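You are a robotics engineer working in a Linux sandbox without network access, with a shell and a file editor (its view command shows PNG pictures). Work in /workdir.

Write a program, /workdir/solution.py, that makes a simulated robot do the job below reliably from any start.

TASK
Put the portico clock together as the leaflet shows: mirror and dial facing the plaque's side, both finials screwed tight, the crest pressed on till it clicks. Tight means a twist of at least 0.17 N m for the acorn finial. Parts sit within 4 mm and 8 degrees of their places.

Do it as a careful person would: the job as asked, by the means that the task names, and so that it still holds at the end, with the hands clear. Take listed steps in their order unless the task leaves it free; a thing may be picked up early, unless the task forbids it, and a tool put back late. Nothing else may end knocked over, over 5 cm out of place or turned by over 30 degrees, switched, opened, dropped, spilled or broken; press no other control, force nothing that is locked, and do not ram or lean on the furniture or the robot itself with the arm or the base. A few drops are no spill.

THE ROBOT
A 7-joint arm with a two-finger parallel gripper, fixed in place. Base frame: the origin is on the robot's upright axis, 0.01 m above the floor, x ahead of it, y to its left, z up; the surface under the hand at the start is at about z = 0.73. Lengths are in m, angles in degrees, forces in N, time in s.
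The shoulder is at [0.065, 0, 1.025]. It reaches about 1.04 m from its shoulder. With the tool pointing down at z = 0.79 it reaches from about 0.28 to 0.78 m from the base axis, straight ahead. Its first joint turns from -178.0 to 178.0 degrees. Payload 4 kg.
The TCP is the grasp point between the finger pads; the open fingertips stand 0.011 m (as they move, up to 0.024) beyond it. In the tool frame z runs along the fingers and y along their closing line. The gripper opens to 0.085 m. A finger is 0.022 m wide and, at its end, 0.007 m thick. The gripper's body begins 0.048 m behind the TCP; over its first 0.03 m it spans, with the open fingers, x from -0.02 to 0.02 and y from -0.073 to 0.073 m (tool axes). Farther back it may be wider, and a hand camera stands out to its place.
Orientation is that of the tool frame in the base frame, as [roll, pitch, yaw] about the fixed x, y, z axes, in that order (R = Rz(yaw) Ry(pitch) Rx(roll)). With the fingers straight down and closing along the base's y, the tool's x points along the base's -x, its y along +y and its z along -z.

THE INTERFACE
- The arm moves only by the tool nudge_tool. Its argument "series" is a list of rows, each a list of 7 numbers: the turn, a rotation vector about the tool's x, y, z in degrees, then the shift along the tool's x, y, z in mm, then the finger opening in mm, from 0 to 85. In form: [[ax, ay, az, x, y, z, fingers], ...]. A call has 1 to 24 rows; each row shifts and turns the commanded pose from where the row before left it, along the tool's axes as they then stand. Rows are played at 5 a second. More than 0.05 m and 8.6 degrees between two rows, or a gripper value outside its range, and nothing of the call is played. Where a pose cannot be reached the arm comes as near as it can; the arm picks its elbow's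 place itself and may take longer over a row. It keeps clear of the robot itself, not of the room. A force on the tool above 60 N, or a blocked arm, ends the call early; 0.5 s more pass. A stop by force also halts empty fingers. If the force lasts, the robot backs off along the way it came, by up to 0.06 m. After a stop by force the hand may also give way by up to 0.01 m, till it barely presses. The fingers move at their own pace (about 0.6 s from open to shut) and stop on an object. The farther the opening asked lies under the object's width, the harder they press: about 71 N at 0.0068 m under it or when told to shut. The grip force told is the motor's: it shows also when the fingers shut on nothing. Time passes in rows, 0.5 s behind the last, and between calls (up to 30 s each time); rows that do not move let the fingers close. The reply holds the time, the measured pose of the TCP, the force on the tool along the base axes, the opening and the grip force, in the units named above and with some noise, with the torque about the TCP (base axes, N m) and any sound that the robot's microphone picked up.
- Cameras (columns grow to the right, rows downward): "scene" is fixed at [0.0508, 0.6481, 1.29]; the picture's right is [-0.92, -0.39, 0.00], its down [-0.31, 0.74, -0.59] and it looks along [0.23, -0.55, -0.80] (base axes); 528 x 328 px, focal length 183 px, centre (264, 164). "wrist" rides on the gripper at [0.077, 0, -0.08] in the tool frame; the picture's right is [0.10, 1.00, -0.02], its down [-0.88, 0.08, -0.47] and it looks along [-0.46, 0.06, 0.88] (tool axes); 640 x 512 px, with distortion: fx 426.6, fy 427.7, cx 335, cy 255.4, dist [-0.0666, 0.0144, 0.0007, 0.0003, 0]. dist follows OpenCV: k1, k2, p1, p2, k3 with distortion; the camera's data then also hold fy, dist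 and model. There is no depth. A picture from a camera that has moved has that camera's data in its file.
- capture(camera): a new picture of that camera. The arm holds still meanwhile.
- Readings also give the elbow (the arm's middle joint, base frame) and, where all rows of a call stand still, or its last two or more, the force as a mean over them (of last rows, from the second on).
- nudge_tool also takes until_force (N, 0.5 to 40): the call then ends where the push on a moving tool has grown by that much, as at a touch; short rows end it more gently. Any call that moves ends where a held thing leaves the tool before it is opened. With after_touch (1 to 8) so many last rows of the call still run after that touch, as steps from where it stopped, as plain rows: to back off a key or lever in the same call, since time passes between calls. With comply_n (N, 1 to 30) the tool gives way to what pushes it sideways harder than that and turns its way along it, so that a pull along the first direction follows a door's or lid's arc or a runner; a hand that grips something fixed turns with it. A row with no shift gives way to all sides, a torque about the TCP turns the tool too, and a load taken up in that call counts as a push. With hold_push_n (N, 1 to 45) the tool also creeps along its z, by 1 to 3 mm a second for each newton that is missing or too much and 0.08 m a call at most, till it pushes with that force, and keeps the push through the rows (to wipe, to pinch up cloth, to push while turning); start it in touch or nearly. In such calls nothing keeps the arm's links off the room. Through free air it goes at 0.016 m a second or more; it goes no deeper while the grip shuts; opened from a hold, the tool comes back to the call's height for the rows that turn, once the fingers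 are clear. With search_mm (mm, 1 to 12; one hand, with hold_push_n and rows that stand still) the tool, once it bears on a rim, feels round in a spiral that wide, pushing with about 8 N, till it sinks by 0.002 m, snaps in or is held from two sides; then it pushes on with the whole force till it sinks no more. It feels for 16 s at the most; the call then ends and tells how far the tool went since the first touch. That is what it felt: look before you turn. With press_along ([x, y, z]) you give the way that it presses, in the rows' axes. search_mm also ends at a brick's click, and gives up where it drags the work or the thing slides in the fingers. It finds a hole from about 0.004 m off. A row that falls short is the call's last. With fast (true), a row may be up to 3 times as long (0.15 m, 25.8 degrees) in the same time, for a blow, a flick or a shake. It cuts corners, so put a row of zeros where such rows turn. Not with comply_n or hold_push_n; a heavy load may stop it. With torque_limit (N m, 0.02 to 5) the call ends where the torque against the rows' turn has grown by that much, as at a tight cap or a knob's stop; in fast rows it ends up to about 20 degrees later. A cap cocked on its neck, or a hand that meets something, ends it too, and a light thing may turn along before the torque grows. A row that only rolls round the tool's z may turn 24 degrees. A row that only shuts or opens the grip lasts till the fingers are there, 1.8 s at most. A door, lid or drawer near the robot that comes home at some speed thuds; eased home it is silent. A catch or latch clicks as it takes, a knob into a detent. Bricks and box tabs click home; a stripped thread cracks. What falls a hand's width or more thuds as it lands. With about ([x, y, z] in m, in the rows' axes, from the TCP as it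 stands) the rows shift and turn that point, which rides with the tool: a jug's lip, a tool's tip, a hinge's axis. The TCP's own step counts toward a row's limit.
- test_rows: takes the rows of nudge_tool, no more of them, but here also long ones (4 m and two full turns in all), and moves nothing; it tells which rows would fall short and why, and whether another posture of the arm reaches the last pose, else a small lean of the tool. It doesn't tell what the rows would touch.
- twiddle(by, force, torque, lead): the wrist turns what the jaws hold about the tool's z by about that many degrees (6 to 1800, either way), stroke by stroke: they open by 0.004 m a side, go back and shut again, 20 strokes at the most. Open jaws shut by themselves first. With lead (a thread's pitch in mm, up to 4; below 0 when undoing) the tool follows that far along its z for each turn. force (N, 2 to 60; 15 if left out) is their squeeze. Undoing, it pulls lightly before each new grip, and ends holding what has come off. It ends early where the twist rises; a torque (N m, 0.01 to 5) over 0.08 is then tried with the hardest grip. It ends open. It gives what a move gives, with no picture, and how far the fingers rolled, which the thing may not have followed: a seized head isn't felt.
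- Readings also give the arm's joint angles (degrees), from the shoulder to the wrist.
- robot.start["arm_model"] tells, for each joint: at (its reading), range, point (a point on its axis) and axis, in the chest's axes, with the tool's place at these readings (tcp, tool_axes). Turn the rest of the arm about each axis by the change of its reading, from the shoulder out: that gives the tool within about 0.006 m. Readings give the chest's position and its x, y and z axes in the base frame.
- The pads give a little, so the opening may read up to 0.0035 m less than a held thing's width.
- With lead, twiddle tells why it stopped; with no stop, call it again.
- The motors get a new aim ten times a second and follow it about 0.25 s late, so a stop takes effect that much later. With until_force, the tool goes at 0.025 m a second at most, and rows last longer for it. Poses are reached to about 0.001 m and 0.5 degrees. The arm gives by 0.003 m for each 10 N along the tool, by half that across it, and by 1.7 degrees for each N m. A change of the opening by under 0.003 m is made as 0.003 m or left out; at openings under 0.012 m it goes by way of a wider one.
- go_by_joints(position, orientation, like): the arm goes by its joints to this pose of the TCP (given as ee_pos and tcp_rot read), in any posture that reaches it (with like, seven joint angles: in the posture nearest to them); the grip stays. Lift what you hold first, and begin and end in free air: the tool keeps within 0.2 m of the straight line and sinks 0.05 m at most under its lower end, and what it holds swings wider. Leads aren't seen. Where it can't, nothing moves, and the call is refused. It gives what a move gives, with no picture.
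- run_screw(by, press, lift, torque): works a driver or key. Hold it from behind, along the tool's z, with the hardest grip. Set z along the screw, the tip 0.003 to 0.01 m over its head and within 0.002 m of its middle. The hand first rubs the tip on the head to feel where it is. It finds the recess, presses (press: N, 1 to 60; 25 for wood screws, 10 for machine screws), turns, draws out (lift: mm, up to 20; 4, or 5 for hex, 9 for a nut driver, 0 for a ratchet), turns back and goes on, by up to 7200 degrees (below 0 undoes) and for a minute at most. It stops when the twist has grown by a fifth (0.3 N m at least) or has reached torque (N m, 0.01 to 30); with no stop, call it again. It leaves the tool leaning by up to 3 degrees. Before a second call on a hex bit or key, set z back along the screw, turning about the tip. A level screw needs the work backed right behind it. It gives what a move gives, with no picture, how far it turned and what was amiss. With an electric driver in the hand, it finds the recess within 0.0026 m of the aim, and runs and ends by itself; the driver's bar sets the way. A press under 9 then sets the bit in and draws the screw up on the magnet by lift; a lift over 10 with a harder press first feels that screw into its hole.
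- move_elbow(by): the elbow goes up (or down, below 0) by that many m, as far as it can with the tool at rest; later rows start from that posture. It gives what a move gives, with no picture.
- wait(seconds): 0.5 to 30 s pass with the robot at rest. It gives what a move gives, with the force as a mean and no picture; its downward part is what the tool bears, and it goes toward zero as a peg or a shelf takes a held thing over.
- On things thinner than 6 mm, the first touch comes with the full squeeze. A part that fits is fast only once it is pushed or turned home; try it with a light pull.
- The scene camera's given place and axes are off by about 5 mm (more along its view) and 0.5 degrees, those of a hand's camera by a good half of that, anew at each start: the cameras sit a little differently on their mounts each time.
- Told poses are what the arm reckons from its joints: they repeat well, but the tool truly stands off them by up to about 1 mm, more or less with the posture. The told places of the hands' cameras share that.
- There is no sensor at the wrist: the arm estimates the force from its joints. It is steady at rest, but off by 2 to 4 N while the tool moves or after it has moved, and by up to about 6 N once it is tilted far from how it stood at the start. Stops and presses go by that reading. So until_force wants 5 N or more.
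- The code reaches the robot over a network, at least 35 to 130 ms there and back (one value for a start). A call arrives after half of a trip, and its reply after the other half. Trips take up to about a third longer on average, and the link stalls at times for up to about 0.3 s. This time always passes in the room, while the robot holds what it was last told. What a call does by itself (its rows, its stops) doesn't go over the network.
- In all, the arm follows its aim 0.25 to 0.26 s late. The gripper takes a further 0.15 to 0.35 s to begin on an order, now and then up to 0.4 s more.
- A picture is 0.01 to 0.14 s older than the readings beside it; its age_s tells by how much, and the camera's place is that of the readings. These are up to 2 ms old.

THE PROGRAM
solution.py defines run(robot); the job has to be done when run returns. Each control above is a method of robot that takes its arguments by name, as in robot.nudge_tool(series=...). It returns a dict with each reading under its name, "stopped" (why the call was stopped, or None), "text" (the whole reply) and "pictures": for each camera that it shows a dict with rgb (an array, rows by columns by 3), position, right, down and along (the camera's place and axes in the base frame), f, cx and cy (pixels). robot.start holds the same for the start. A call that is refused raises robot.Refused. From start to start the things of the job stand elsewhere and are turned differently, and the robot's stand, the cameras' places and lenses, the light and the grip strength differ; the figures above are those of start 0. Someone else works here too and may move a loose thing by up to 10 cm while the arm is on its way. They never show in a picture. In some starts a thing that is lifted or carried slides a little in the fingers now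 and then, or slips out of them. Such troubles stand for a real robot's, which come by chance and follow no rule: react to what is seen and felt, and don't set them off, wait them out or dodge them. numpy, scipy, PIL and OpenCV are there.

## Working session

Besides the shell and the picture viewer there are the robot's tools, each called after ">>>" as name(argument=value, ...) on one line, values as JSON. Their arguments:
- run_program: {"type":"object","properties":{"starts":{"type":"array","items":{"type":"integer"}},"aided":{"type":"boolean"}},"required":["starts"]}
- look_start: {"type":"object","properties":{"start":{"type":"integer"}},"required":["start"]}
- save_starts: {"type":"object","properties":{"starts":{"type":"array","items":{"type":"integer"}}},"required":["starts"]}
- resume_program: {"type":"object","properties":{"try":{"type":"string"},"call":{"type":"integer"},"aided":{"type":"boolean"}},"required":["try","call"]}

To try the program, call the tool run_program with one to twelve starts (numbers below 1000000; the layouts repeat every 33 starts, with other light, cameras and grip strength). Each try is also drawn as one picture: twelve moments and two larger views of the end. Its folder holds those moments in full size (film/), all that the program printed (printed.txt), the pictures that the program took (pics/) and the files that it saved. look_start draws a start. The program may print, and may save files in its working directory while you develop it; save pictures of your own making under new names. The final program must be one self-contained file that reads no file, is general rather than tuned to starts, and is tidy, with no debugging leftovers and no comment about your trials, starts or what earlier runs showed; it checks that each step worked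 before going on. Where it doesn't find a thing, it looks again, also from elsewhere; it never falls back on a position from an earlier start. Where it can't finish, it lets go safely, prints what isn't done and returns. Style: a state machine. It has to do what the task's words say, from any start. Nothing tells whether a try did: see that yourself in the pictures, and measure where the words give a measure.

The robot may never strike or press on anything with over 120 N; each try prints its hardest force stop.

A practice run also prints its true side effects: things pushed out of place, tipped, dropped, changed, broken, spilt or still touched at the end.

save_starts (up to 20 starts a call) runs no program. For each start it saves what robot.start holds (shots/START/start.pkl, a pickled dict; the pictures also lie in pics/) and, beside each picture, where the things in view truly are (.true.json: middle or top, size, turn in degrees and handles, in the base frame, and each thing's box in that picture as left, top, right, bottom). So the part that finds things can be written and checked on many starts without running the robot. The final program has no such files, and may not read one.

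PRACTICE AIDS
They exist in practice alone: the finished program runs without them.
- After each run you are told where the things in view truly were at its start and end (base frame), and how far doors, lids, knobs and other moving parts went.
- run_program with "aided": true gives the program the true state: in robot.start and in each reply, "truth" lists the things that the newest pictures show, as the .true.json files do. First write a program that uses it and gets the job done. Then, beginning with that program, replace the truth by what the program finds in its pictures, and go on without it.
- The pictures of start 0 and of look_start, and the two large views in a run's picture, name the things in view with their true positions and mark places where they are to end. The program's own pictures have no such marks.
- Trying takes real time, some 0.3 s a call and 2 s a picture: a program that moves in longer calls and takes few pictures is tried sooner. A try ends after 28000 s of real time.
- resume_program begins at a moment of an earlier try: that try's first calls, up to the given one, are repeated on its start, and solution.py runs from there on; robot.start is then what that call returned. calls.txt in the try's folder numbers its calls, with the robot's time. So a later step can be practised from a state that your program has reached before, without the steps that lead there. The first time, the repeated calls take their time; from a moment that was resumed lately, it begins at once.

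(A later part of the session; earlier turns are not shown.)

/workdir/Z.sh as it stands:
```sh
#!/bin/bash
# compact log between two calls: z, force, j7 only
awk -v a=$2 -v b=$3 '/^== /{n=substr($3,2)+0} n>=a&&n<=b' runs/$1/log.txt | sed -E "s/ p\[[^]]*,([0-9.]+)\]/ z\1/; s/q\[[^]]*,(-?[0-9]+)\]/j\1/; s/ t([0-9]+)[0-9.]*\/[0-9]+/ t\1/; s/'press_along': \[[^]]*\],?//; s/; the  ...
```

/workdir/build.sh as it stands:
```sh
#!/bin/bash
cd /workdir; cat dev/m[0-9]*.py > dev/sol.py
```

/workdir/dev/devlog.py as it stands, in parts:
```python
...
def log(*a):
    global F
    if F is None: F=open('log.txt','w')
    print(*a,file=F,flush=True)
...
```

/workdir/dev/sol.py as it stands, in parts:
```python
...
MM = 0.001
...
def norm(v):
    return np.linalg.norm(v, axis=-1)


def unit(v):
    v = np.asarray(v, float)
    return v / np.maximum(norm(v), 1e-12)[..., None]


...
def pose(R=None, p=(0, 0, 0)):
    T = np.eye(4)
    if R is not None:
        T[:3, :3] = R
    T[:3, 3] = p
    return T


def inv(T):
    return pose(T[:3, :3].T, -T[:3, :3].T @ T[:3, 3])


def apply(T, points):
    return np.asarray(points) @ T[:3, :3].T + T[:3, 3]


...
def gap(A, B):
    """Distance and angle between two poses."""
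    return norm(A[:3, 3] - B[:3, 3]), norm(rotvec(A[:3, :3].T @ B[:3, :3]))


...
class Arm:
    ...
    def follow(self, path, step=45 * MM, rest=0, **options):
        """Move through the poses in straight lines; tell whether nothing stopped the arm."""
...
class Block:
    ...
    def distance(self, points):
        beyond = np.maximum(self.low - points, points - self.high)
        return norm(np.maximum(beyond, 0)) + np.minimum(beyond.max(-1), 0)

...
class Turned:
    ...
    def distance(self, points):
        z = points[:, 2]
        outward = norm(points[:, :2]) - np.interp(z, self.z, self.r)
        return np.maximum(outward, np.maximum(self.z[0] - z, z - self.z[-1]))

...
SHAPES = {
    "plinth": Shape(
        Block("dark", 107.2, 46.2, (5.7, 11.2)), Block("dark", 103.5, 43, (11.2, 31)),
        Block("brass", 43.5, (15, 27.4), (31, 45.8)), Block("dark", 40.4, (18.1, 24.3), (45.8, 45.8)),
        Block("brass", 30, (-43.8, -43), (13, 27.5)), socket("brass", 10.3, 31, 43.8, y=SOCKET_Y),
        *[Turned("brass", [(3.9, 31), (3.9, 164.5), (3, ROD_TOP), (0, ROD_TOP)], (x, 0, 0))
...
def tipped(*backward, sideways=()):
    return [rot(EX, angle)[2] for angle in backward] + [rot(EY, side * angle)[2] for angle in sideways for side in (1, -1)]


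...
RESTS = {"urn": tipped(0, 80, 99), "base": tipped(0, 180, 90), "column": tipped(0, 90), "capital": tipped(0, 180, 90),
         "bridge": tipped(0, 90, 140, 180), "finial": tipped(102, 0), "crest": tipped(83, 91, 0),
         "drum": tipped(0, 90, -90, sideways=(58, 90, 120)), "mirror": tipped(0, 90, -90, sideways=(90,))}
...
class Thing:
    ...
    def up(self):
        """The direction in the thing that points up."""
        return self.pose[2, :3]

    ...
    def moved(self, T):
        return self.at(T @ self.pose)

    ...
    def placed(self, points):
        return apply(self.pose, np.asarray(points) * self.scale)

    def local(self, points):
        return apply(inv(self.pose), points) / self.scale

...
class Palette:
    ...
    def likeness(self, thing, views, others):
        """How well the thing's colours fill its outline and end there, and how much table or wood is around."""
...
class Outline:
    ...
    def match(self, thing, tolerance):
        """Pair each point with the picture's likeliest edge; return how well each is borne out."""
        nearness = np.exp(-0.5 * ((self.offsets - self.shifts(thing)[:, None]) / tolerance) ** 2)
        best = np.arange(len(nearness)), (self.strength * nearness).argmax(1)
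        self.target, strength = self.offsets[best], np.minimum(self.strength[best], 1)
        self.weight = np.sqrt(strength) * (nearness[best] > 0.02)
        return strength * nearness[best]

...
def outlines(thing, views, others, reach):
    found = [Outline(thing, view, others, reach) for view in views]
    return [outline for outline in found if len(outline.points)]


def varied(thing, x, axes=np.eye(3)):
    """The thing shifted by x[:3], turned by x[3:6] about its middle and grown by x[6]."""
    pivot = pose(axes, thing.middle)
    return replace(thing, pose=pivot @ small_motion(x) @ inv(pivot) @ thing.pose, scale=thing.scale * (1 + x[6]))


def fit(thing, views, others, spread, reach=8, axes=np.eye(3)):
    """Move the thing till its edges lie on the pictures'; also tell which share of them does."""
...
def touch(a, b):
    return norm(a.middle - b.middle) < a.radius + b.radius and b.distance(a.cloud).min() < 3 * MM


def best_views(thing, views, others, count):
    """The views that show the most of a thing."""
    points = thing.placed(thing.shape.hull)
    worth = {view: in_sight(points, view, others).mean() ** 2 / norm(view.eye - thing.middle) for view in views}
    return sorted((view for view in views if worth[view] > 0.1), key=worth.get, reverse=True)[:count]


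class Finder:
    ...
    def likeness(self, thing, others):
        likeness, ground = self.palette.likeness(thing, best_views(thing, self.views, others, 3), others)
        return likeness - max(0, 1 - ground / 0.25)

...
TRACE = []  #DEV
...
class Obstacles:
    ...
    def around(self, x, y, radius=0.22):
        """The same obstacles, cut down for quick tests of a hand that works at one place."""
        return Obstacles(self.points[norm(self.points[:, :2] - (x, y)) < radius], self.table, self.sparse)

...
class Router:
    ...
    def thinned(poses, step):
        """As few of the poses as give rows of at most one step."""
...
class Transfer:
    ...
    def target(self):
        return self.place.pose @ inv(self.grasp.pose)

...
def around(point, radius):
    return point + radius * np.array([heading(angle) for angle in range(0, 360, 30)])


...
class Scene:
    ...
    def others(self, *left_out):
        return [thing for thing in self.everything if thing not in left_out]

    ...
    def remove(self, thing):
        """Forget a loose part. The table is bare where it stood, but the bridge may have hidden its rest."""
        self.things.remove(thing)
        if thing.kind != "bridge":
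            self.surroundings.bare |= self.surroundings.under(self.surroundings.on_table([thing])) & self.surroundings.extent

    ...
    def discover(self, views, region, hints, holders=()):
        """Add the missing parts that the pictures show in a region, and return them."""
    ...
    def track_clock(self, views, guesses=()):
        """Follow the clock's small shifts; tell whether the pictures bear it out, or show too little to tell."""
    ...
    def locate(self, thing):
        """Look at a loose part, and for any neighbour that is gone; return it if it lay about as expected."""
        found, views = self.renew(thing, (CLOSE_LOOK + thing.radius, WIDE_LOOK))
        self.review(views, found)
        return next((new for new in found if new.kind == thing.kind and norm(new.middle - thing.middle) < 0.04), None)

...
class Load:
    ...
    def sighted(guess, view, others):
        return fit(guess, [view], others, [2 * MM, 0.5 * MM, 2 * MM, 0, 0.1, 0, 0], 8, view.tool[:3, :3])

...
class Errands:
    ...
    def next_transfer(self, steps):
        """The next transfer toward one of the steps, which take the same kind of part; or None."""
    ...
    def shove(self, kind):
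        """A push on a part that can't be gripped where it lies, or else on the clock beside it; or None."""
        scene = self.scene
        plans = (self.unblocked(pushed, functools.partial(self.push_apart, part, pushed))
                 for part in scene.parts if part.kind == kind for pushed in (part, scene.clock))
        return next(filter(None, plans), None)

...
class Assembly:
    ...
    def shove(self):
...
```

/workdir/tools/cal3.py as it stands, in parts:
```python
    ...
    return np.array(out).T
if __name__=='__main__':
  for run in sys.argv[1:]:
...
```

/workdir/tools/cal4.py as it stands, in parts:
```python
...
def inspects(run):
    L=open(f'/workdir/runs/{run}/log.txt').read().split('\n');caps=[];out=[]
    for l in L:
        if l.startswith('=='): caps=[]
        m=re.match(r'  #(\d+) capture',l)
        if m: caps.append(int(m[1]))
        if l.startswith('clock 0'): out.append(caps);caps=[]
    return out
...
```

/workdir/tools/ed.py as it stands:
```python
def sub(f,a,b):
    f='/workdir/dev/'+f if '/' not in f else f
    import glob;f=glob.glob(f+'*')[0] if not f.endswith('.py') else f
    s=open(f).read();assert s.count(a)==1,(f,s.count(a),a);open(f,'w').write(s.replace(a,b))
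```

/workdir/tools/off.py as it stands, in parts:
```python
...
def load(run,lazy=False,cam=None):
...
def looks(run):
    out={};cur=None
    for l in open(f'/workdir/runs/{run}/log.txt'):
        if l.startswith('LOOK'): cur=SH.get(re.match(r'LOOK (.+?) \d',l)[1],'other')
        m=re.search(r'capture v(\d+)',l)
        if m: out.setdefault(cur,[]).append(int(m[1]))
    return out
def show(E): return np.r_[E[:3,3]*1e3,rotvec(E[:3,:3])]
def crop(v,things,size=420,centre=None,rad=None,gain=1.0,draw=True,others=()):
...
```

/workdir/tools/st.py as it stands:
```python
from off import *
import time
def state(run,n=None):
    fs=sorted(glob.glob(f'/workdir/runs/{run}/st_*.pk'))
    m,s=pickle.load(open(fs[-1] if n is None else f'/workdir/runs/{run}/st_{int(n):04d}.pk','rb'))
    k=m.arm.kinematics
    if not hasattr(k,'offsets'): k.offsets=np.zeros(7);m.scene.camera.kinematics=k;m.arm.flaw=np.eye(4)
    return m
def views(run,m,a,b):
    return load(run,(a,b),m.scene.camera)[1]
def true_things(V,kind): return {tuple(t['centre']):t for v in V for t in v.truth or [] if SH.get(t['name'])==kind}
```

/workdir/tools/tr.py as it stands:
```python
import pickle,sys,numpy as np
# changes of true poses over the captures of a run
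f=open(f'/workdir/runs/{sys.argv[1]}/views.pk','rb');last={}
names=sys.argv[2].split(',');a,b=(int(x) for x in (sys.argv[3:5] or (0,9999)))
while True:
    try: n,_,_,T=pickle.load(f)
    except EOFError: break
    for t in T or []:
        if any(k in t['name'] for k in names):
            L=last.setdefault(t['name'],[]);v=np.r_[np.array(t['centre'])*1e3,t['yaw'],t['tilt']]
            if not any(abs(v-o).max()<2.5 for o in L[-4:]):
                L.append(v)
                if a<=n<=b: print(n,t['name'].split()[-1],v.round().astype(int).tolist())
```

```bash
cd /workdir/tools; python - <<'E'
from ed import sub
sub('m22','''RESTS = {"urn": tipped(0, 80, 99), "base": tipped(0, 180, 90), "column": tipped(0, 90), "capital": tipped(0, 180, 90),
         "bridge": tipped(0, 90, 140, 180), "finial": tipped(102, 0), "crest": tipped(83, 91, 0),
         "drum"''','''RESTS = {"urn": tipped(0, 80, 99), "base": tipped(0, 180, 90, 122), "column": tipped(0, 90),
         "capital": tipped(0, 180, 90, 61), "bridge": tipped(0, 90, 140, 180), "finial": tipped(102, 0),
         "crest": tipped(83, 91, 0),
         "drum"''')
E
../build.sh; cat > loc.py <<'E'
"""replay every locate() of runs offline; print error and merit"""
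from st import *
import sol
def locates(run):
    L=open(f'/workdir/runs/{run}/log.txt').read().split('\n');out=[]
    for l in L:
        if l.startswith('=='): caps=[];n=int(l.split()[2][1:]);st=l.split()[1];kind=None
        m=re.match(r'  #(\d+) capture',l)
        if m:
            caps.append(int(m[1]))
            if len(caps)==2 and st=='CHOOSE' and kind: out.append((n,kind,list(caps)))
        if l.startswith('PLAN'): kind=l.split("'")[1] if "'" in l else l.split()[1]
    return out
def replay(run,n,kind,caps):
    m=state(run,n);sc=m.scene;V=views(run,m,*caps);look=apply(V[0].pose,.21*unit([0,-.17,1]))
    c=[t for t in sc.parts if t.kind==kind]
    if not c: return
    th=min(c,key=lambda t:norm(t.middle-look));sc.remove(th);sc.missing=[kind];sol.TRACE.clear();t=time.time()
    f=sc.discover(V,around(th.middle,.15),[th,varied(th,[0,0,0,0,0,math.pi,0])]);t=time.time()-t
    T=list(true_things(V,kind).values())
    if not f or not T: return f'{run[-3:]}@{n} {kind} none {len(T)}',True
    f=f[0];tt=min(T,key=lambda x:norm(f.middle-x['centre']));merit=[x[1] for x in sol.TRACE if x[0] is f] or [0]
    sup=fit(f,V,sc.others(f),[1e-6]*3+[0]*4,3)[1];e=norm(f.middle-tt['centre'])*1e3
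    return f"{run[:3]}_{run[-3:]}@{n} {kind} e{e:.1f} tilt {f.tilt:.0f}/{tt['tilt']} merit {merit[0]:.2f} sup {sup:.2f} touch {any(touch(f,o) for o in sc.others(f))} {t:.0f}s",abs(f.tilt-tt['tilt'])>6 or sup<.5
if __name__=='__main__':
    for run in sys.argv[1:]:
        for a in locates(run):
            if a[1] in ('base','capital','finial','crest','urn','column'):
                r=replay(run,*a)
                if r and (r[1] or os.environ.get('ALL')): print(r[0],flush=True)
E
(ALL=1 python loc.py 024_start150 024_start148 > /tmp/a.txt &  ALL=1 python loc.py 024_start153 024_start149 > /tmp/b.txt; wait); cat /tmp/a.txt /tmp/b.txt
```

```text
024_150@57 urn e0.5 tilt 0/0 merit 0.68 sup 0.47 touch False 1s
024_150@111 base e0.7 tilt 0/0 merit 0.70 sup 0.56 touch False 1s
024_150@134 base e0.6 tilt 0/0 merit 0.69 sup 0.56 touch False 1s
024_150@158 base e1.7 tilt 122/132 merit 0.44 sup 0.27 touch False 2s
024_150@168 base e2.1 tilt 122/132 merit 0.42 sup 0.30 touch False 2s
024_150@176 base e4.7 tilt 6/132 merit 0.46 sup 0.22 touch True 1s
024_150@186 base e1.6 tilt 132/132 merit 0.64 sup 0.61 touch True 2s
024_150@196 base e2.9 tilt 0/132 merit 0.45 sup 0.19 touch True 1s
024_150@245 base e1.7 tilt 160/132 merit 0.46 sup 0.31 touch True 1s
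024_150@255 base e1.1 tilt 122/121 merit 0.54 sup 0.50 touch False 2s
024_150@306 base e0.9 tilt 122/121 merit 0.56 sup 0.53 touch False 1s
024_150@361 base e0.6 tilt 122/121 merit 0.54 sup 0.48 touch False 1s
024_150@376 base e0.4 tilt 180/180 merit 0.61 sup 0.53 touch False 1s
024_150@380 base e0.4 tilt 180/180 merit 0.70 sup 0.51 touch False 1s
024_150@400 base e1.6 tilt 90/90 merit 0.57 sup 0.41 touch False 1s
024_150@456 base e61.4 tilt 90/0 merit 0.58 sup 0.96 touch False 1s
150@463 base none 2
024_150@475 base e64.9 tilt 90/0 merit 0.80 sup 0.95 touch False 1s
024_150@480 base e181.4 tilt 90/0 merit 0.52 sup 0.56 touch True 1s
024_150@495 base e65.1 tilt 90/0 merit 0.76 sup 0.95 touch False 1s
150@503 base none 2
150@515 base none 2
024_148@52 urn e1.2 tilt 0/0 merit 0.75 sup 0.60 touch False 1s
024_148@112 base e0.5 tilt 0/0 merit 0.76 sup 0.65 touch False 1s
024_148@174 base e0.1 tilt 0/0 merit 0.70 sup 0.57 touch False 1s
024_148@197 column e0.4 tilt 0/0 merit 0.85 sup 0.79 touch False 1s
024_148@220 column e1.3 tilt 90/90 merit 0.81 sup 0.70 touch False 1s
024_148@246 column e0.3 tilt 0/0 merit 0.85 sup 0.79 touch False 1s
024_148@269 capital e1.0 tilt 0/0 merit 0.77 sup 0.85 touch False 1s
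024_148@292 capital e0.5 tilt 0/0 merit 0.66 sup 0.59 touch False 1s
024_148@340 finial e1.8 tilt 102/102 merit 0.62 sup 0.55 touch False 0s
024_148@369 finial e1.2 tilt 102/102 merit 0.57 sup 0.50 touch False 0s
024_148@392 finial e1.6 tilt 102/102 merit 0.59 sup 0.50 touch False 0s
024_148@412 finial e2.2 tilt 102/102 merit 0.60 sup 0.54 touch False 0s
024_148@433 finial e1.3 tilt 0/0 merit 0.61 sup 0.59 touch False 0s
024_148@477 finial e1.4 tilt 102/102 merit 0.61 sup 0.61 touch False 1s
024_148@504 finial e1.0 tilt 102/102 merit 0.58 sup 0.51 touch False 0s
024_148@529 finial e1.4 tilt 102/102 merit 0.58 sup 0.45 touch False 0s
024_148@547 finial e1.5 tilt 102/102 merit 0.64 sup 0.57 touch False 0s
024_148@568 finial e1.4 tilt 0/0 merit 0.60 sup 0.56 touch False 0s
024_148@630 finial e1.5 tilt 0/0 merit 0.58 sup 0.53 touch False 0s
024_148@692 crest e1.5 tilt 91/91 merit 0.69 sup 0.64 touch False 1s
024_153@71 urn e0.4 tilt 0/0 merit 0.83 sup 0.77 touch False 1s
024_153@95 urn e0.9 tilt 80/85 merit 0.72 sup 0.55 touch False 1s
024_153@163 base e1.2 tilt 0/0 merit 0.77 sup 0.63 touch False 1s
024_153@186 base e1.3 tilt 0/0 merit 0.78 sup 0.66 touch False 1s
024_153@207 base e1.3 tilt 180/180 merit 0.77 sup 0.59 touch False 1s
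024_153@235 base e1.5 tilt 0/0 merit 0.82 sup 0.73 touch False 1s
024_153@258 base e1.9 tilt 119/121 merit 0.62 sup 0.57 touch True 1s
024_153@305 base e1.5 tilt 122/121 merit 0.62 sup 0.50 touch True 1s
024_153@349 base e1.6 tilt 122/121 merit 0.62 sup 0.52 touch True 1s
024_153@394 base e1.7 tilt 122/121 merit 0.64 sup 0.54 touch True 1s
024_153@439 base e1.7 tilt 122/121 merit 0.61 sup 0.48 touch True 1s
024_149@91 urn e1.2 tilt 80/80 merit 0.76 sup 0.67 touch True 1s
024_149@147 column e1.3 tilt 0/0 merit 0.69 sup 0.46 touch False 1s
024_149@168 base e1.0 tilt 0/0 merit 0.79 sup 0.68 touch False 1s
024_149@191 base e1.5 tilt 0/0 merit 0.70 sup 0.46 touch False 1s
024_149@215 column e1.3 tilt 0/0 merit 0.84 sup 0.80 touch False 1s
024_149@240 column e2.1 tilt 0/0 merit 0.80 sup 0.69 touch False 1s
024_149@263 column e0.5 tilt 90/90 merit 0.89 sup 0.86 touch False 1s
024_149@303 capital e1.3 tilt 0/0 merit 0.77 sup 0.74 touch False 1s
024_149@327 capital e1.3 tilt 0/0 merit 0.73 sup 0.67 touch False 1s
024_149@489 finial e1.2 tilt 102/102 merit 0.80 sup 0.68 touch False 0s
024_149@513 finial e1.0 tilt 102/102 merit 0.72 sup 0.57 touch False 0s
024_149@532 finial e2.1 tilt 0/0 merit 0.63 sup 0.56 touch False 0s
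024_149@600 finial e0.9 tilt 102/102 merit 0.78 sup 0.64 touch False 0s
024_149@619 finial e0.8 tilt 102/102 merit 0.72 sup 0.53 touch False 0s
024_149@646 finial e1.4 tilt 102/102 merit 0.76 sup 0.64 touch False 0s
024_149@664 finial e2.1 tilt 0/0 merit 0.62 sup 0.52 touch False 0s
024_149@758 crest e1.3 tilt 83/83 merit 0.67 sup 0.67 touch False 1s
```

```bash
cd /workdir; ./Z.sh 024_start150 361 462 150 | grep -v '^  #' | grep -vE '^(load|slip|==)'; cd tools; python tr.py 024_start150 base 360 520 | grep -v '497, 340'; python - <<'E'
from cal import *
ims=[]
for run,a,b in (('024_start150',395,425),):
    m=state(run,400);V=views(run,m,a,b);print([v.call for v in V])
    ims=[cv2.resize(v.rgb[...,::-1],(480,384)) for v in V][:6]
m=state(run,456);V=views(run,m,456,462);b=[t for t in m.scene.things if t.kind=='base'][0];print(b.middle,m.scene.clock.local(b.middle)*1e3)
ims+=[cv2.resize(crop(v,[b,m.scene.clock],480,rad=.06),(480,384)) for v in V][:2]
ims+=[0*ims[0]]*(8-len(ims))
cv2.imwrite('/workdir/view/a.png',np.vstack([np.hstack(ims[:4]),np.hstack(ims[4:])]))
E
```

```text
PLAN base ('base', True, 0, 33, [6.4, 40.0, 40.0, 1.0, 2.7])
   truth base [0.5, 0.8, 2.6] tilt 90.0 121 yaw -179.2 124.0 
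PLAN base None
PLAN base ('base', True, 90, 33, [6.1, 35.0, 55.0, 0.6, 2.4])
PLAN base ('base', False, 180, 33, [4.1, 40.0, 50.0, 1.1, 0.3])
   truth base [0.0, -0.2, 0.3] tilt 180.0 180 yaw 170.5 89.0 
PLAN base ('base', False, 180, 33, [4.1, 40.0, 50.0, 1.1, 0.3])
standoff [0.1 0.1 0.2] 0.56
grip 32.9 32.6 34.0 [0.9,-0.1,-0.4,0.3,-0.1,0.1] 0.71
   truth base [-0.2, -0.5, 0.5] tilt 179.8 180 yaw 170.0 89.0 
   truth base [0.3, 0.2, 0.6] tilt 90.2 90 yaw -25.0 -137.0 
seated at -0.1
PLAN base ('base', True, 90, 33, [6.1, 35.0, 55.0, 0.6, 2.4])
   truth base [-0.0, 0.5, 1.6] tilt 90.0 90 yaw 42.9 -137.0 
PLAN base ('base', True, 90, 33, [6.4, 35.0, 55.0, 0.4, 2.8])
standoff [ 0.  -0.5 -0.1] 0.5
grip 32.9 33.3 33.6 [-0.1,-0.1,-0.5,-0.1,0.4,0.1] 0.64
   truth base [0.1, 0.1, 1.5] tilt 90.1 90 yaw -47.4 -137.0 
   truth base [-0.6, -0.9, 1.0] tilt 0.2 1 yaw -157.9 -73.0 
clock 0.82 [-0.0,3.7,0.0,0.0,0.0,-0.8]
   truth plinth [3.9, 1.1, -0.2] tilt 0.0 0 yaw -68.7 -68.0 
BLOCKED at 0.8 aside 0.3
found at [4.8,3.1,3.3,0.1,-0.0,0.2]
STUCK at 92.1
STUCK at 91.4
seated at 91.1
clock 0.12 [-0.0,-0.3,0.0,0.0,0.0,1.1]
clock 0.61 [-10.5,-13.6,0.0,0.0,0.0,5.9]
inspect [0.2,2.1,8.7,0.3,-7.3,10.0] 0.11
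clock 0.56 [-0.1,-0.2,0.0,0.0,0.0,0.1]
TROUBLE CHECK the base doesn't sit in its place
PLAN base ('base', True, 0, 33, [11.8, 70.0, 70.0, 3.5, 2.9])
378 base [394, 400, 740, 89, 180]
396 base [309, 400, 763, -137, 90]
402 base [309, 397, 748, -137, 90]
419 base [445, 471, 907, -73, 1]
432 base [445, 474, 770, -98, 0]
432 base [490, 349, 770, 146, 0]
[396, 402, 404, 410, 414, 419]
[0.45 0.47 0.77] [-65.62  19.72  39.  ]
```

View /workdir/view/a.png

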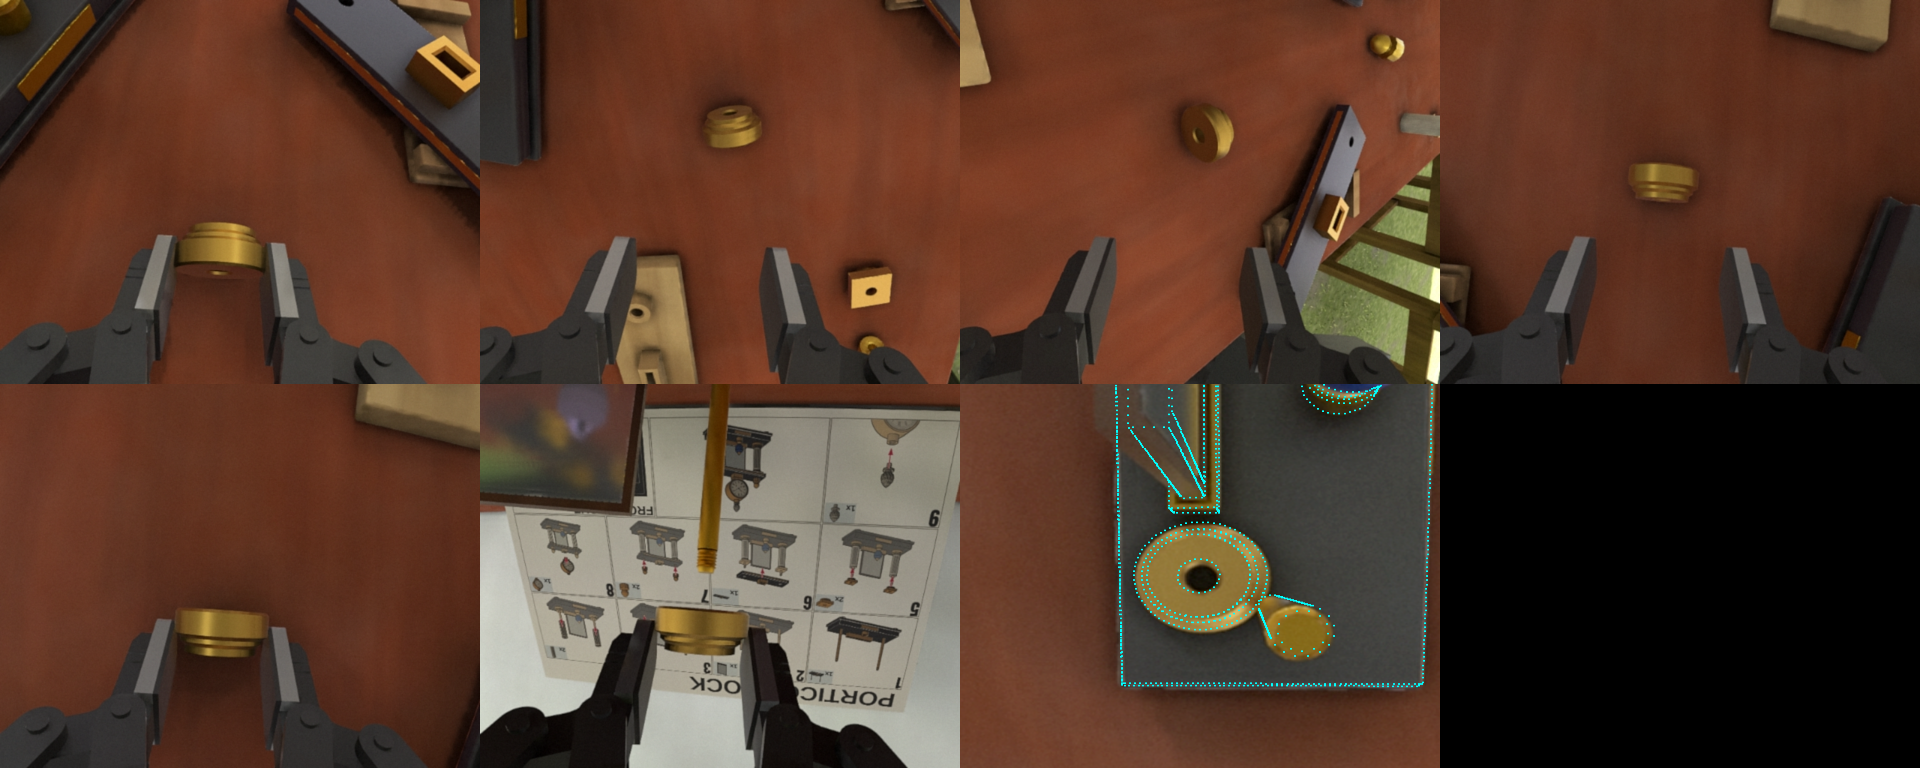

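```bash
cd /workdir; awk '/^== /{n=substr($3,2)+0} n>=419&&n<=428' runs/024_start150/log.txt | sed -E "s/q\[[^]]*\]//; s/'press_along': \[[^]]*\],?//" | cut -c1-250; grep -h -B2 '^found at' runs/02[014]_*/log.txt | sed -E "s/.* F(\[[^]]*\]).*q\[[^]]*\]/\1/" | grep -v '^--' | paste - - - | sed 's/the tool went since the first touch//; s/; the commanded pose is now the measured one//' | cut -c1-230
```

```text
== INSERT @419 cpu383 rss393
  #420 nudge4 {'until_force': 8} t1084.8/1697 p[0.4381,0.4672,0.9193] F[0.8,-2.1,-2.0] M0.25 w33.3/34  
  #421 nudge2 {'until_force': 8} t1085.9/1698 p[0.4373,0.4683,0.9158] F[0.4,-3.0,-0.3] M0.35 w33.3/34  
  #422 nudge11 {'until_force': 6} t1088.3/1702 p[0.4372,0.4682,0.9124] F[1.4,-2.6,0.7] M0.34 w33.3/33  stopped in row 9: the force on the tool changed by as much as was asked; the commanded pose now lies on the row's line,as far along as the tool got
BLOCKED at 0.8 aside 0.3
  #423 nudge2 {'hold_push_n': 8,'search_mm': 4} t1104.9/1740 p[0.4363,0.4708,0.9058] F[1.16,-3.03,5.49] M0.24 w32.6/34  the tool went since the first touch: [-0.001,0.0022,-0.0064] | stopped in row 2: it sank and bears again,or is held from two sides
found at [4.8,3.1,3.3,0.1,-0.0,0.2]
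  #424 nudge24 {'until_force': 10} t1107.2/1744 p[0.4381,0.4714,0.8787] F[-0.7,-3.0,-0.3] M0.26 w32.6/34  stopped in row 9: the force on the tool changed by as much as was asked; the commanded pose now lies on the row's line,as far along as the tool 
STUCK at 92.1
  #425 nudge8 {'hold_push_n': 12,} t1109.4/1748 p[0.4377,0.4727,0.878] F[0.93,-2.95,10.02] M0.4 w32.6/34  
STUCK at 91.4
  #426 nudge8 {'hold_push_n': 12,'search_mm': 2} t1126.2/1783 p[0.4359,0.4736,0.8777] F[1.15,-2.41,5.7] M0.41 w32.6/34  the tool went since the first touch: [-0.002,0.0007,-0.0001]
seated at 91.1
== RELEASE @426 cpu383 rss393
  #427 nudge2  t1128.0/1787 p[0.4355,0.4735,0.878] F[1.08,-4.37,-1.43] M0.57 w46.2/0  
  #428 nudge4  t1129.5/1789 p[0.3976,0.4575,0.9024] F[1.1,-3.7,-2.3] M0.38 w46.2/0  
== CHECK @428 cpu383 rss393
  #429 nudge24  t1135.3/1794 p[0.4255,0.4457,0.942] F[1.7,-2.7,-1.2] M0.11 w46.2/0  
  #430 nudge8  t1137.5/1796 p[0.3916,0.4856,0.9424] F[1.4,-1.9,-0.8] M0.0 w46.2/0  
  #431 nudge2  t1138.8/1797 p[0.391,0.485,0.8675] F[-2.2,-0.6,-1.3] M0.18 w46.2/0  
  #432 capture v145
  #433 nudge19  t1144.1/1801 p[0.3854,0.5074,0.8587] F[2.0,-1.3,0.4] M-0.24 w46.2/0  
  #434 capture v146
  #435 nudge24  t1149.9/1806 p[0.4041,0.4758,0.9135] F[1.0,-1.2,-0.6] M0.01 w46.2/0  
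  #436 nudge2  t1150.9/1807 p[0.3945,0.4687,0.9101] F[1.3,-0.7,0.1] M-0.04 w46.2/0  
  #437 nudge1  t1151.6/1808 p[0.3943,0.4688,0.8707] F[1.6,-0.7,0.3] M0.0 w46.2/0  
  #438 capture v147
clock 0.12 [-0.0,-0.3,0.0,0.0,0.0,1.1]
  #439 nudge24  t1157.7/1814 p[0.3852,0.3705,1.0461] F[1.3,-0.4,-1.7] M-0.01 w46.2/0  
  #440 nudge2  t1158.6/1815 p[0.3843,0.3661,1.0518] F[0.3,-0.8,-1.9] M-0.06 w46.2/0  
  #441 capture v148
  #442 nudge18  t1163.2/1819 p[0.5062,0.2624,1.0234] F[1.1,-0.9,-1.0] M0.06 w46.2/0  
  #443 capture v149
  #444 nudge24  t1168.8/1824 p[0.3138,0.3429,0.9583] F[1.8,-0.7,-1.9] M-0.19 w46.2/0  
  #445 nudge5  t1170.4/1825 p[0.2848,0.4095,0.9899] F[1.4,-2.0,-1.7] M0.08 w46.2/0  
  #446 capture v150
clock 0.61 [-10.5,-13.6,0.0,0.0,0.0,5.9]
inspect [0.2,2.1,8.7,0.3,-7.3,10.0] 0.11
  #447 nudge8  t1176.1/1833 p[0.4148,0.4735,0.9955] F[2.1,0.4,-0.5] M-0.11 w46.2/0  
  #448 capture v151
  #449 nudge24  t1181.7/1838 p[0.483,0.347,0.9522] F[3.0,-1.2,-1.3] M0.14 w46.2/0  
  #450 nudge2  t1182.7/1839 p[0.4961,0.3321,0.9508] F[2.0,-0.1,-0.8] M0.16 w46.2/0  
  #451 capture v152
  #452 nudge24  t1188.9/1844 p[0.306,0.3712,0.9407] F[1.5,-0.8,0.1] M-0.1 w46.2/0  
  #453 nudge8  t1191.1/1846 p[0.2691,0.4425,0.9917] F[0.5,-2.2,-3.5] M0.14 w46.2/0  
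  #454 nudge2  t1192.1/1847 p[0.2697,0.4435,0.9247] F[0.9,-2.5,-0.7] M0.17 w46.2/0  
  #455 capture v153
clock 0.56 [-0.1,-0.2,0.0,0.0,0.0,0.1]
TROUBLE CHECK the base doesn't sit in its place
BLOCKED at -1.3 aside 0.7	[-2.37,-1.63,7.46] : [0.0012,-0.0031,-0.0118] | stopped in row 2: it sank and bears again,or is held from two sides	found at [5.2,-1.0,12.8,0.1,0.9,-0.7]
BLOCKED at -1.3 aside 1.3	[-2.41,-1.93,8.17] : [0.002,-0.0042,-0.011] | stopped in row 2: it sank and bears again,or is held from two sides	found at [4.9,-1.3,12.3,0.5,0.4,-0.5]
entered -2.5 aside 0.5	[-1.0,-1.38,8.12] : [-0.0023,0.002,-0.0001]	found at [3.1,-0.3,2.5,-0.4,0.2,0.7]
BLOCKED at 2.5 aside 0.8	[-1.49,0.09,7.52] : [-0.0001,0.0001,-0.0005]	found at [-0.3,0.3,-2.1,-0.2,-0.5,1.1]
BLOCKED at 3.3 aside 1.5	[-1.01,0.19,7.3] : [0.0002,0.0008,-0.0001]	found at [-0.7,1.2,-3.3,-0.3,-0.6,0.5]
BLOCKED at -0.6 aside 0.8	[-1.59,-0.32,5.9] : [0.0008,0.0015,-0.0128] | stopped in row 2: it sank and bears again,or is held from two sides	found at [0.5,1.8,13.8,0.6,-1.1,0.1]
BLOCKED at -0.4 aside 0.9	[-0.89,-0.15,-0.7] : [-0.0028,0.0022,-0.0798]	found at [53.8,-0.3,58.7,-0.0,-1.0,-0.1]
BLOCKED at -0.0 aside 0.3	[-1.41,-2.11,3.3] : [0.0025,-0.0005,-0.0804]	found at [53.4,-0.1,59.9,0.5,0.4,-0.2]
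BLOCKED at -0.6 aside 1.2	[1.25,0.74,2.5] : [-0.0002,0.0002,-0.0716]	found at [53.5,-0.1,60.7,-0.4,-0.4,0.3]
BLOCKED at -0.9 aside 0.1	[-0.03,-1.54,7.55] : [0.0012,-0.0022,-0.0112] | stopped in row 2: it sank and bears again,or is held from two sides	found at [-3.9,-0.6,12.4,-0.3,-1.6,0.1]
BLOCKED at 2.3 aside 0.3	[-0.6,-1.98,7.99] : [0.0011,-0.0042,-0.0009]	found at [-3.7,-2.1,-1.8,-0.8,0.7,-0.1]
BLOCKED at 1.2 aside 0.2	[1.74,1.14,1.44] : [-0.0029,0.003,-0.0801]	found at [54.3,0.0,57.4,-0.1,-0.2,-0.3]
BLOCKED at 1.2 aside 0.3	[-1.08,-1.28,2.6] : [0.0031,-0.0022,-0.0802]	found at [53.8,-1.0,58.0,-0.1,0.3,-0.1]
BLOCKED at -0.0 aside 0.6	[2.02,-3.74,-0.29] 	found at [52.4,-0.6,61.3,-0.1,0.2,0.1]
BLOCKED at 0.1 aside 0.3	[-1.27,0.2,-0.79] : [-0.0027,0.0015,-0.0802]	found at [54.3,-0.4,59.3,-0.3,-0.1,-0.1]
BLOCKED at -1.4 aside 0.9	[-1.64,1.4,-1.79] 	found at [52.5,-0.7,62.8,-0.3,0.2,0.1]
BLOCKED at -2.4 aside 1.2	[-0.16,0.38,-0.59] : [0.001,0.0001,-0.0108] | stopped in row 2: it sank and bears again,or is held from two sides	found at [-0.5,-0.3,13.2,0.6,-0.1,-0.1]
BLOCKED at -1.7 aside 0.4	[-1.88,-1.37,4.86] : [-0.0001,0.0003,-0.0096] | stopped in row 2: it sank and bears again,or is held from two sides	found at [-0.1,-0.0,11.2,0.4,0.2,-0.3]
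entered -1.7 aside 0.2	[-0.14,-0.81,9.02] : [-0.0001,0.0005,-0.0001]	found at [-0.2,-0.5,1.8,-0.2,0.8,0.9]
BLOCKED at -0.9 aside 1.3	[-1.88,-0.52,4.44] : [0.0003,0.0,-0.0098] | stopped in row 2: it sank and bears again,or is held from two sides	found at [6.7,0.2,9.2,0.2,0.6,0.2]
BLOCKED at 0.8 aside 0.3	[1.16,-3.03,5.49] : [-0.001,0.0022,-0.0064] | stopped in row 2: it sank and bears again,or is held from two sides	found at [4.8,3.1,3.3,0.1,-0.0,0.2]
BLOCKED at 2.1 aside 0.1	[-0.34,0.95,1.67] : [-0.0034,-0.0016,-0.0806]	found at [52.4,2.2,58.4,-0.1,0.1,-0.2]
BLOCKED at 2.0 aside 0.3	[-0.05,-0.28,3.91] : [0.004,-0.0034,-0.0803]	found at [59.6,0.1,51.6,-0.1,-0.0,0.1]
BLOCKED at 2.1 aside 0.3	[0.3,1.2,2.98] : [-0.0017,-0.0035,-0.0802]	found at [53.2,-0.2,57.1,0.1,-0.3,0.1]
BLOCKED at 0.2 aside 0.5	[-2.91,1.15,6.27] : [-0.0014,-0.0005,-0.0105] | stopped in row 2: it sank and bears again,or is held from two sides	found at [-8.9,-1.1,5.0,0.4,0.2,0.5]
```

```bash
cd /workdir && grep -n "122\|flaw" dev/m22*.py dev/m10*.py | cut -c1-120; cat dev/m50*.py
```

```text
dev/m22_parts.py:59:RESTS = {"urn": tipped(0, 80, 99), "base": tipped(0, 180, 90, 122), "column": tipped(0, 90),
dev/m10_kin.py:40:    def flaw(self, q):
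# ------------------------------------------------------------------------------------------------
# Free space and routes
# ------------------------------------------------------------------------------------------------
GOOD_MARGIN = 25 * MM


def thinned_cloud(points, cell):
    return points[np.unique(np.round(points / cell) @ [1, 1e3, 1e6], return_index=True)[1]]


class Obstacles:
    """A cloud of points to keep clear of, over the table top."""

    FAR = 30 * MM

    def __init__(self, points, table, sparse=None):
        self.points, self.table = points, table
        self.sparse = thinned_cloud(points, 15 * MM) if sparse is None else sparse

    def tree(self):
        return cKDTree(self.points)

    @functools.lru_cache(32)
    def around(self, x, y, radius=0.22):
        """The same obstacles, cut down for quick tests of a hand that works at one place."""
        return Obstacles(self.points[norm(self.points[:, :2] - (x, y)) < radius], self.table, self.sparse)

    def plus(self, points):
        return Obstacles(np.r_[self.points, points], self.table)

    def hand_room(self, T, opening):
        """The distances from the fingertips and from the rest of the hand to the nearest point."""
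        points = apply(inv(T), self.points)
        points = points[(abs(points - [0.023, 0, -0.074]) < np.array([0.084, 0.075, 0.099]) + self.FAR).all(1)]
        rooms = [block.distance(points).min(initial=self.FAR) for block in hand_shape(opening).solids]
        return min(rooms[:4]), min(rooms[4:])

    def hand_height(self, T, opening):
        """The heights of the fingertips and of the rest of the hand over the table."""
        up = T[2, :3]
        lows = [np.minimum(s.low * up, s.high * up).sum() + T[2, 3] - self.table for s in hand_shape(opening).solids]
        return min(lows[:4]), min(lows[4:])

    def load_room(self, points):
        nearest = self.tree.query(points, distance_upper_bound=self.FAR)[0].min()
        return min(self.FAR, nearest)

    def arm_room(self, T, elbow, wrist):
        room = self.FAR
        for a, b in ((apply(T, [0, 0, -0.17]), wrist), (wrist, elbow)):
            t = np.clip((self.sparse - a) @ (b - a) / norm(b - a) ** 2, 0, 1)
            nearest = norm(self.sparse - a - np.outer(t, b - a)).min()
            room = min(room, min(nearest, a[2] - self.table, b[2] - self.table) - 50 * MM)
        return room


class Router:
    """Plans and drives collision-free moves: up, across by the joints, and down."""

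    def __init__(self, arm):
        self.arm, self.kinematics = arm, arm.kinematics

    def continued(self, T, joints, slack=0):
        """The posture for T that follows on from `joints` without a flip of the wrist, or None."""
        for q in sorted(self.kinematics.postures(T, slack), key=lambda q: abs(q - joints)[4:6].sum()):
            if slack:
                return joints + wrap(q - joints)
            if abs(q[4] + q[6] - joints[4] - joints[6]) < 60 and abs(q[4] - joints[4]) < 80:
                return q
        return None

    def line(self, A, B, joints, slack=0):
        """Poses and postures along the straight line from A to B, or None if out of reach."""
        distance, angle = gap(A, B)
        count, stations = int(max(distance / (15 * MM), angle / 6)) + 1, []
        for i in range(count + 1):
            T = blend(A, B, i / count)
            joints = self.continued(T, joints, slack)
            if joints is None:
                return None
            stations.append((T, joints))
        return stations

    def arc(self, start, end):
        """Poses and postures along the even turn of all joints between two stations."""
        (A, qa), (B, qb) = start, end
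        slips = [inv(self.kinematics.forward(q)[0]) @ T for T, q in (start, end)]
        count = int(max(abs(qb - qa) / [1.2, 1.5, 4, 2.5, 4, 3, 4])) + 1
        return [(self.kinematics.forward(qa + t * (qb - qa))[0] @ blend(*slips, t), qa + t * (qb - qa))
                for t in np.linspace(0, 1, count + 1)]

    def rises(self, T, joints, height, slacks):
        """Ways from T up to a height: straight, drawn in toward the shoulder, or veering aside."""
        lift = height - T[2, 3]
        if lift < MM:
            yield [(T, joints)]
            return
        inward = -unit((T[:3, 3] - self.kinematics.hand * T[:3, 2] - self.kinematics.shoulder) * [1, 1, 0])
        drifts = [share * inward for share in (0, 0.2, 0.4, 0.7, 1.1, -0.3)] + [-T[:3, 2] * [1, 1, 0]]
        drifts += [0.2 * inward + share * np.cross(UP, inward) for share in (-0.4, 0.4)]
        for slack, drift in itertools.product(slacks, drifts):
            top = shifted(T, lift * (UP + drift))
            stations = self.line(blend(T, top, min(1, 0.02 / lift)), top, joints, slack)
            if stations:
                yield [(T, joints)] + stations

    def arm_room(self, station, obstacles):
        return obstacles.arm_room(station[0], *self.kinematics.forward(station[1])[1:])

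    def room(self, station, obstacles, load):
        T, opening = station[0], self.arm.opening
        room = min(*obstacles.hand_room(T, opening), *obstacles.hand_height(T, opening), self.arm_room(station, obstacles))
        if load is not None:
            points = apply(T, load)
            room = min(room, obstacles.load_room(points), points[:, 2].min() - obstacles.table)
        return room

    def margin(self, stations, ends, obstacles, load, least):
        """The room that a way keeps, counted up near the `ends`, where it has to be tight; 0 if under `least`."""
        margin = GOOD_MARGIN
        for station in stations[len(stations) // 2:] + stations[:len(stations) // 2]:
            room = self.room(station, obstacles, load)
            gains = [(room - min(0.7 * tight, tight - MM)) * 0.25 / (gap(T, station[0])[0] + 1e-4) for T, tight in ends]
            margin = min(margin, max(room, *gains))
            if margin < least:
                return 0
        return margin

    def plan(self, goal, obstacles, load=None, posture=None, least=3 * MM):
        """The legs (up, across, down) of the lowest way with a good margin, or else of the roomiest; or None."""
        here, joints, best = self.arm.aim, self.arm.joints, None
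        postures = [posture] if posture is not None else sorted(
            self.kinematics.postures(goal), key=lambda q: abs(q - joints).max() + abs(q[4]))

        def roomiest(ways):
            found = 0, None
            for way in ways:
                margin = self.margin(way, ends, obstacles, load, max(least, found[0] + MM))
                found = (margin, way) if margin else found
                if margin >= GOOD_MARGIN - MM:
                    break
            return found

        for q, extra in itertools.product(postures, (-1, 0, 0.04, 0.08, 0.13, 0.18, 0.24, 0.31, 0.38)):
            ends = [(end[0], self.room(end, obstacles, load)) for end in ((here, joints), (goal, q))]
            height = max(here[2, 3], goal[2, 3]) + extra
            last, down = roomiest(self.rises(goal, q, height, (0,)))
            first, up = roomiest(self.rises(here, joints, height, (0, 21)) if down else ())
            middle, across = roomiest([self.arc(up[-1], down[-1])] if up else ())
            if across:
                best, least = (up, across, down[::-1]), min(first, middle, last) + 2 * MM
                if least > GOOD_MARGIN:
                    break
        log("route margin", round(least / MM - 2)) if least < GOOD_MARGIN and best else None  #DEV
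        return best

    def drive(self, legs, laden):
        arm, (up, across, down), step = self.arm, legs, (28 if laden else 45) * MM
        (top, posture), goal = down[0], down[-1][0]
        flips = min(abs(q[5]) for _, q in across) < 15 and abs(posture - across[0][1])[4] > 30
        arm.follow([up[-1][0]] + ([] if flips else self.thinned([T for T, _ in across], step)), step)
        if arm.stop:
            raise Obstruction(f"the arm stopped: {arm.stop}")
        if gap(arm.aim, top)[0] > MM or flips or abs(arm.joints - posture).max() > 35:
            self.swing(top, posture, step)
        if len(down) > 1:
            arm.move([goal], step=step)

    def swing(self, T, posture, step):
        """Go by the joints, in stages that end with the wrist bent. A stage that is refused is halved."""
        arm = self.arm
        _, *stations, end = self.arc((arm.aim, arm.joints), (T, posture))
        stations = [(station, q) for station, q in stations if abs(q[5]) > 8] + [end]
        count = len(stations)
        while count:
            count = min(count, max(1, sum(abs(q - arm.joints)[:6].max() < 55 for _, q in stations)))
            try:
                arm.swing(*stations[count - 1])
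                del stations[:count]
                count = len(stations)
            except Refusal:
                count //= 2
        if stations:
            arm.move(self.thinned([arm.aim] + [station for station, _ in stations], step), step=step)

    @staticmethod
    def thinned(poses, step):
        """As few of the poses as give rows of at most one step."""
        kept = [poses[0]]
        for T, following in itertools.pairwise(poses[1:]):
            distance, angle = gap(kept[-1], following)
            if distance > step - MM or angle > 8.3:
                kept.append(T)
        return kept[1:] + poses[-1:]
```

```bash
cd /workdir/tools; python - <<'E'
from ed import sub
sub('m50','''        arm.follow([up[-1][0]] + ([] if flips else self.thinned([T for T, _ in across], step)), step)
''','''        reached = arm.follow([up[-1][0]] + ([] if flips else self.thinned([T for T, _ in across], step)), step)
''')
sub('m50','if gap(arm.aim, top)[0] > MM or flips or','if gap(arm.aim, top)[0] > (5 if reached else 2) * MM or flips or')
sub('m36','''    def candidates(self''','''    def propped(self, thing, others):
        """Fit a small part at any tilt, as when it has fallen against another thing; add its merit."""
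        views = best_views(thing, self.views, others, 3)
        turns = Rotation.from_quat(np.random.default_rng(0).normal(size=(60, 4))).as_rotvec()
        thing, support = max((fit(varied(thing, [0, 0, 0, *turn, 0]), views, others, [5 * MM] * 3 + [0.3] * 3 + [0])
                              for turn in turns), key=lambda fitted: fitted[1] - norm(fitted[0].middle - thing.middle) / 0.1)
        return thing, (support + self.likeness(thing, others) - 0.15) / 2 * any(touch(thing, other) for other in others)

    def candidates(self''')
sub('m36','''        for _ in range(min(len(ranks), count + 4)):''','''        found = []
        for _ in range(min(len(ranks), count + 4)):''')
sub('m36','''            yield thing, merit - guesses[guess] - 0.2 * min(strayed, 0.15) * (kind == "mirror")
''','''            found.append((thing, merit - guesses[guess] - 0.2 * min(strayed, 0.15) * (kind == "mirror")))
        best, merit = max(found, key=lambda option: option[1], default=(None, 0))
        if shape and 0.25 < merit < 0.55 and best.radius < 0.035 and any(touch(best, other, 8 * MM) for other in known):
            found.append(self.propped(best, known))
        return found
''')
sub('m36','''def touch(a, b):
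    return norm(a.middle - b.middle) < a.radius + b.radius and b.distance(a.cloud).min() < 3 * MM''','''def touch(a, b, within=3 * MM):
    return norm(a.middle - b.middle) < a.radius + b.radius and b.distance(a.cloud).min() < within''')
sub('m60','''        if sum(len(outline.points) for outline in outlines(self.clock, views, others, 3)) < 100:
''','''        points = [point for outline in outlines(self.clock, views, others, 3) for point in outline.points]
        if len(points) < 100:
''')
sub('m60','''        log("clock", np.round''','''        if len(views) == 1:  # the flatter the line of sight, the less it tells of the distance
            middle = np.mean(points, axis=0)
            sight = unit(clock.placed(middle) - views[0].eye)
            level, shift = sight * [1, 1, 0], clock.placed(middle) - self.clock.placed(middle)
            clock = clock.moved(pose(None, -shift @ level * level / (1 + 7 * sight[2] ** 2)))
        log("clock", np.round''')
sub('m60','''        log("inspect", show''','''        sighted, _ = fit(self.clock, views, self.things, [MM] * 3 + [0] * 4, 4)
        if len(views) > 1 and gap(sighted.pose, self.clock.pose)[0] < 3 * MM:  # an error that both share cancels out
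            seen = seen.moved(self.clock.pose @ inv(sighted.pose))
        log("sighted", show(inv(self.clock.pose) @ sighted.pose))  #DEV
        log("inspect", show''')
sub('m70','''        if free or self.height > depth - 3 * MM:
''','''        if free or self.height > depth - 3 * MM or (self.height > 20 * MM and self.retries < 2):
''')
E
../build.sh; python loc.py 024_start150 | head -8; python - <<'E'
from st import *
print({k:round(SHAPES[k].radius,3) for k in RESTS})
m=state('024_start150',419);sc=m.scene;V=views('024_start150',m,419,419);V[0].held=[sc.load.held.moved(V[0].tool)]
sc.clock=state('024_start150',400).scene.clock;c=sc.clock;print(sc.track_clock(V),show(inv(c.pose)@sc.clock.pose))
import loc
m=state('024_start153',258);sc=m.scene;V=views('024_start153',m,258,265);th=[t for t in sc.parts if t.kind=='base'][0];sc.remove(th);sc.missing=['base']
f=sc.discover(V,around(th.middle,.15),[th]);print(f[0].tilt,f[0].pose[:3,2],f[0].middle)
t=time.time();tr=m.errands.next_transfer([s for s in m.todo if s.kind=='base']);print(tr and (tr.thing.kind,tr.step,tr.cost),time.time()-t)
tr=m.errands.shove('base');print(tr and (tr.thing.kind,tr.cost,tr.target[:3,3]),time.time()-t)
E
```

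```text
024_150@57 urn e0.5 tilt 0/0 merit 0.68 sup 0.47 touch False 1s
024_150@158 base e2.2 tilt 126/132 merit 0.51 sup 0.42 touch True 4s
024_150@176 base e0.9 tilt 132/132 merit 0.60 sup 0.50 touch True 4s
024_150@255 base e1.1 tilt 122/121 merit 0.54 sup 0.50 touch False 2s
024_150@361 base e0.6 tilt 122/121 merit 0.54 sup 0.48 touch False 1s
024_150@400 base e1.6 tilt 90/90 merit 0.57 sup 0.41 touch False 1s
024_150@456 base e61.4 tilt 90/0 merit 0.58 sup 0.96 touch False 1s
150@463 base none 2
{'urn': np.float64(0.028), 'base': np.float64(0.02), 'column': np.float64(0.042), 'capital': np.float64(0.024), 'bridge': np.float64(0.103), 'finial': np.float64(0.021), 'crest': np.float64(0.021), 'drum': np.float64(0.054), 'mirror': np.float64(0.067)}
True [-0.47  1.67  0.    0.    0.   -0.84]
118.88369206139794 [ 0.05  0.87 -0.48] [0.22 0.32 0.77]
None 17.343008995056152
None 17.90895414352417Traceback (most recent call last):
  File "/workdir/tools/loc.py", line 30, in <module>
    if r and (r[1] or os.environ.get('ALL')): print(r[0],flush=True)
                                              ~~~~~^^^^^^^^^^^^^^^^^
BrokenPipeError: [Errno 32] Broken pipe
Exception ignored on flushing sys.stdout:
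BrokenPipeError: [Errno 32] Broken pipe
```

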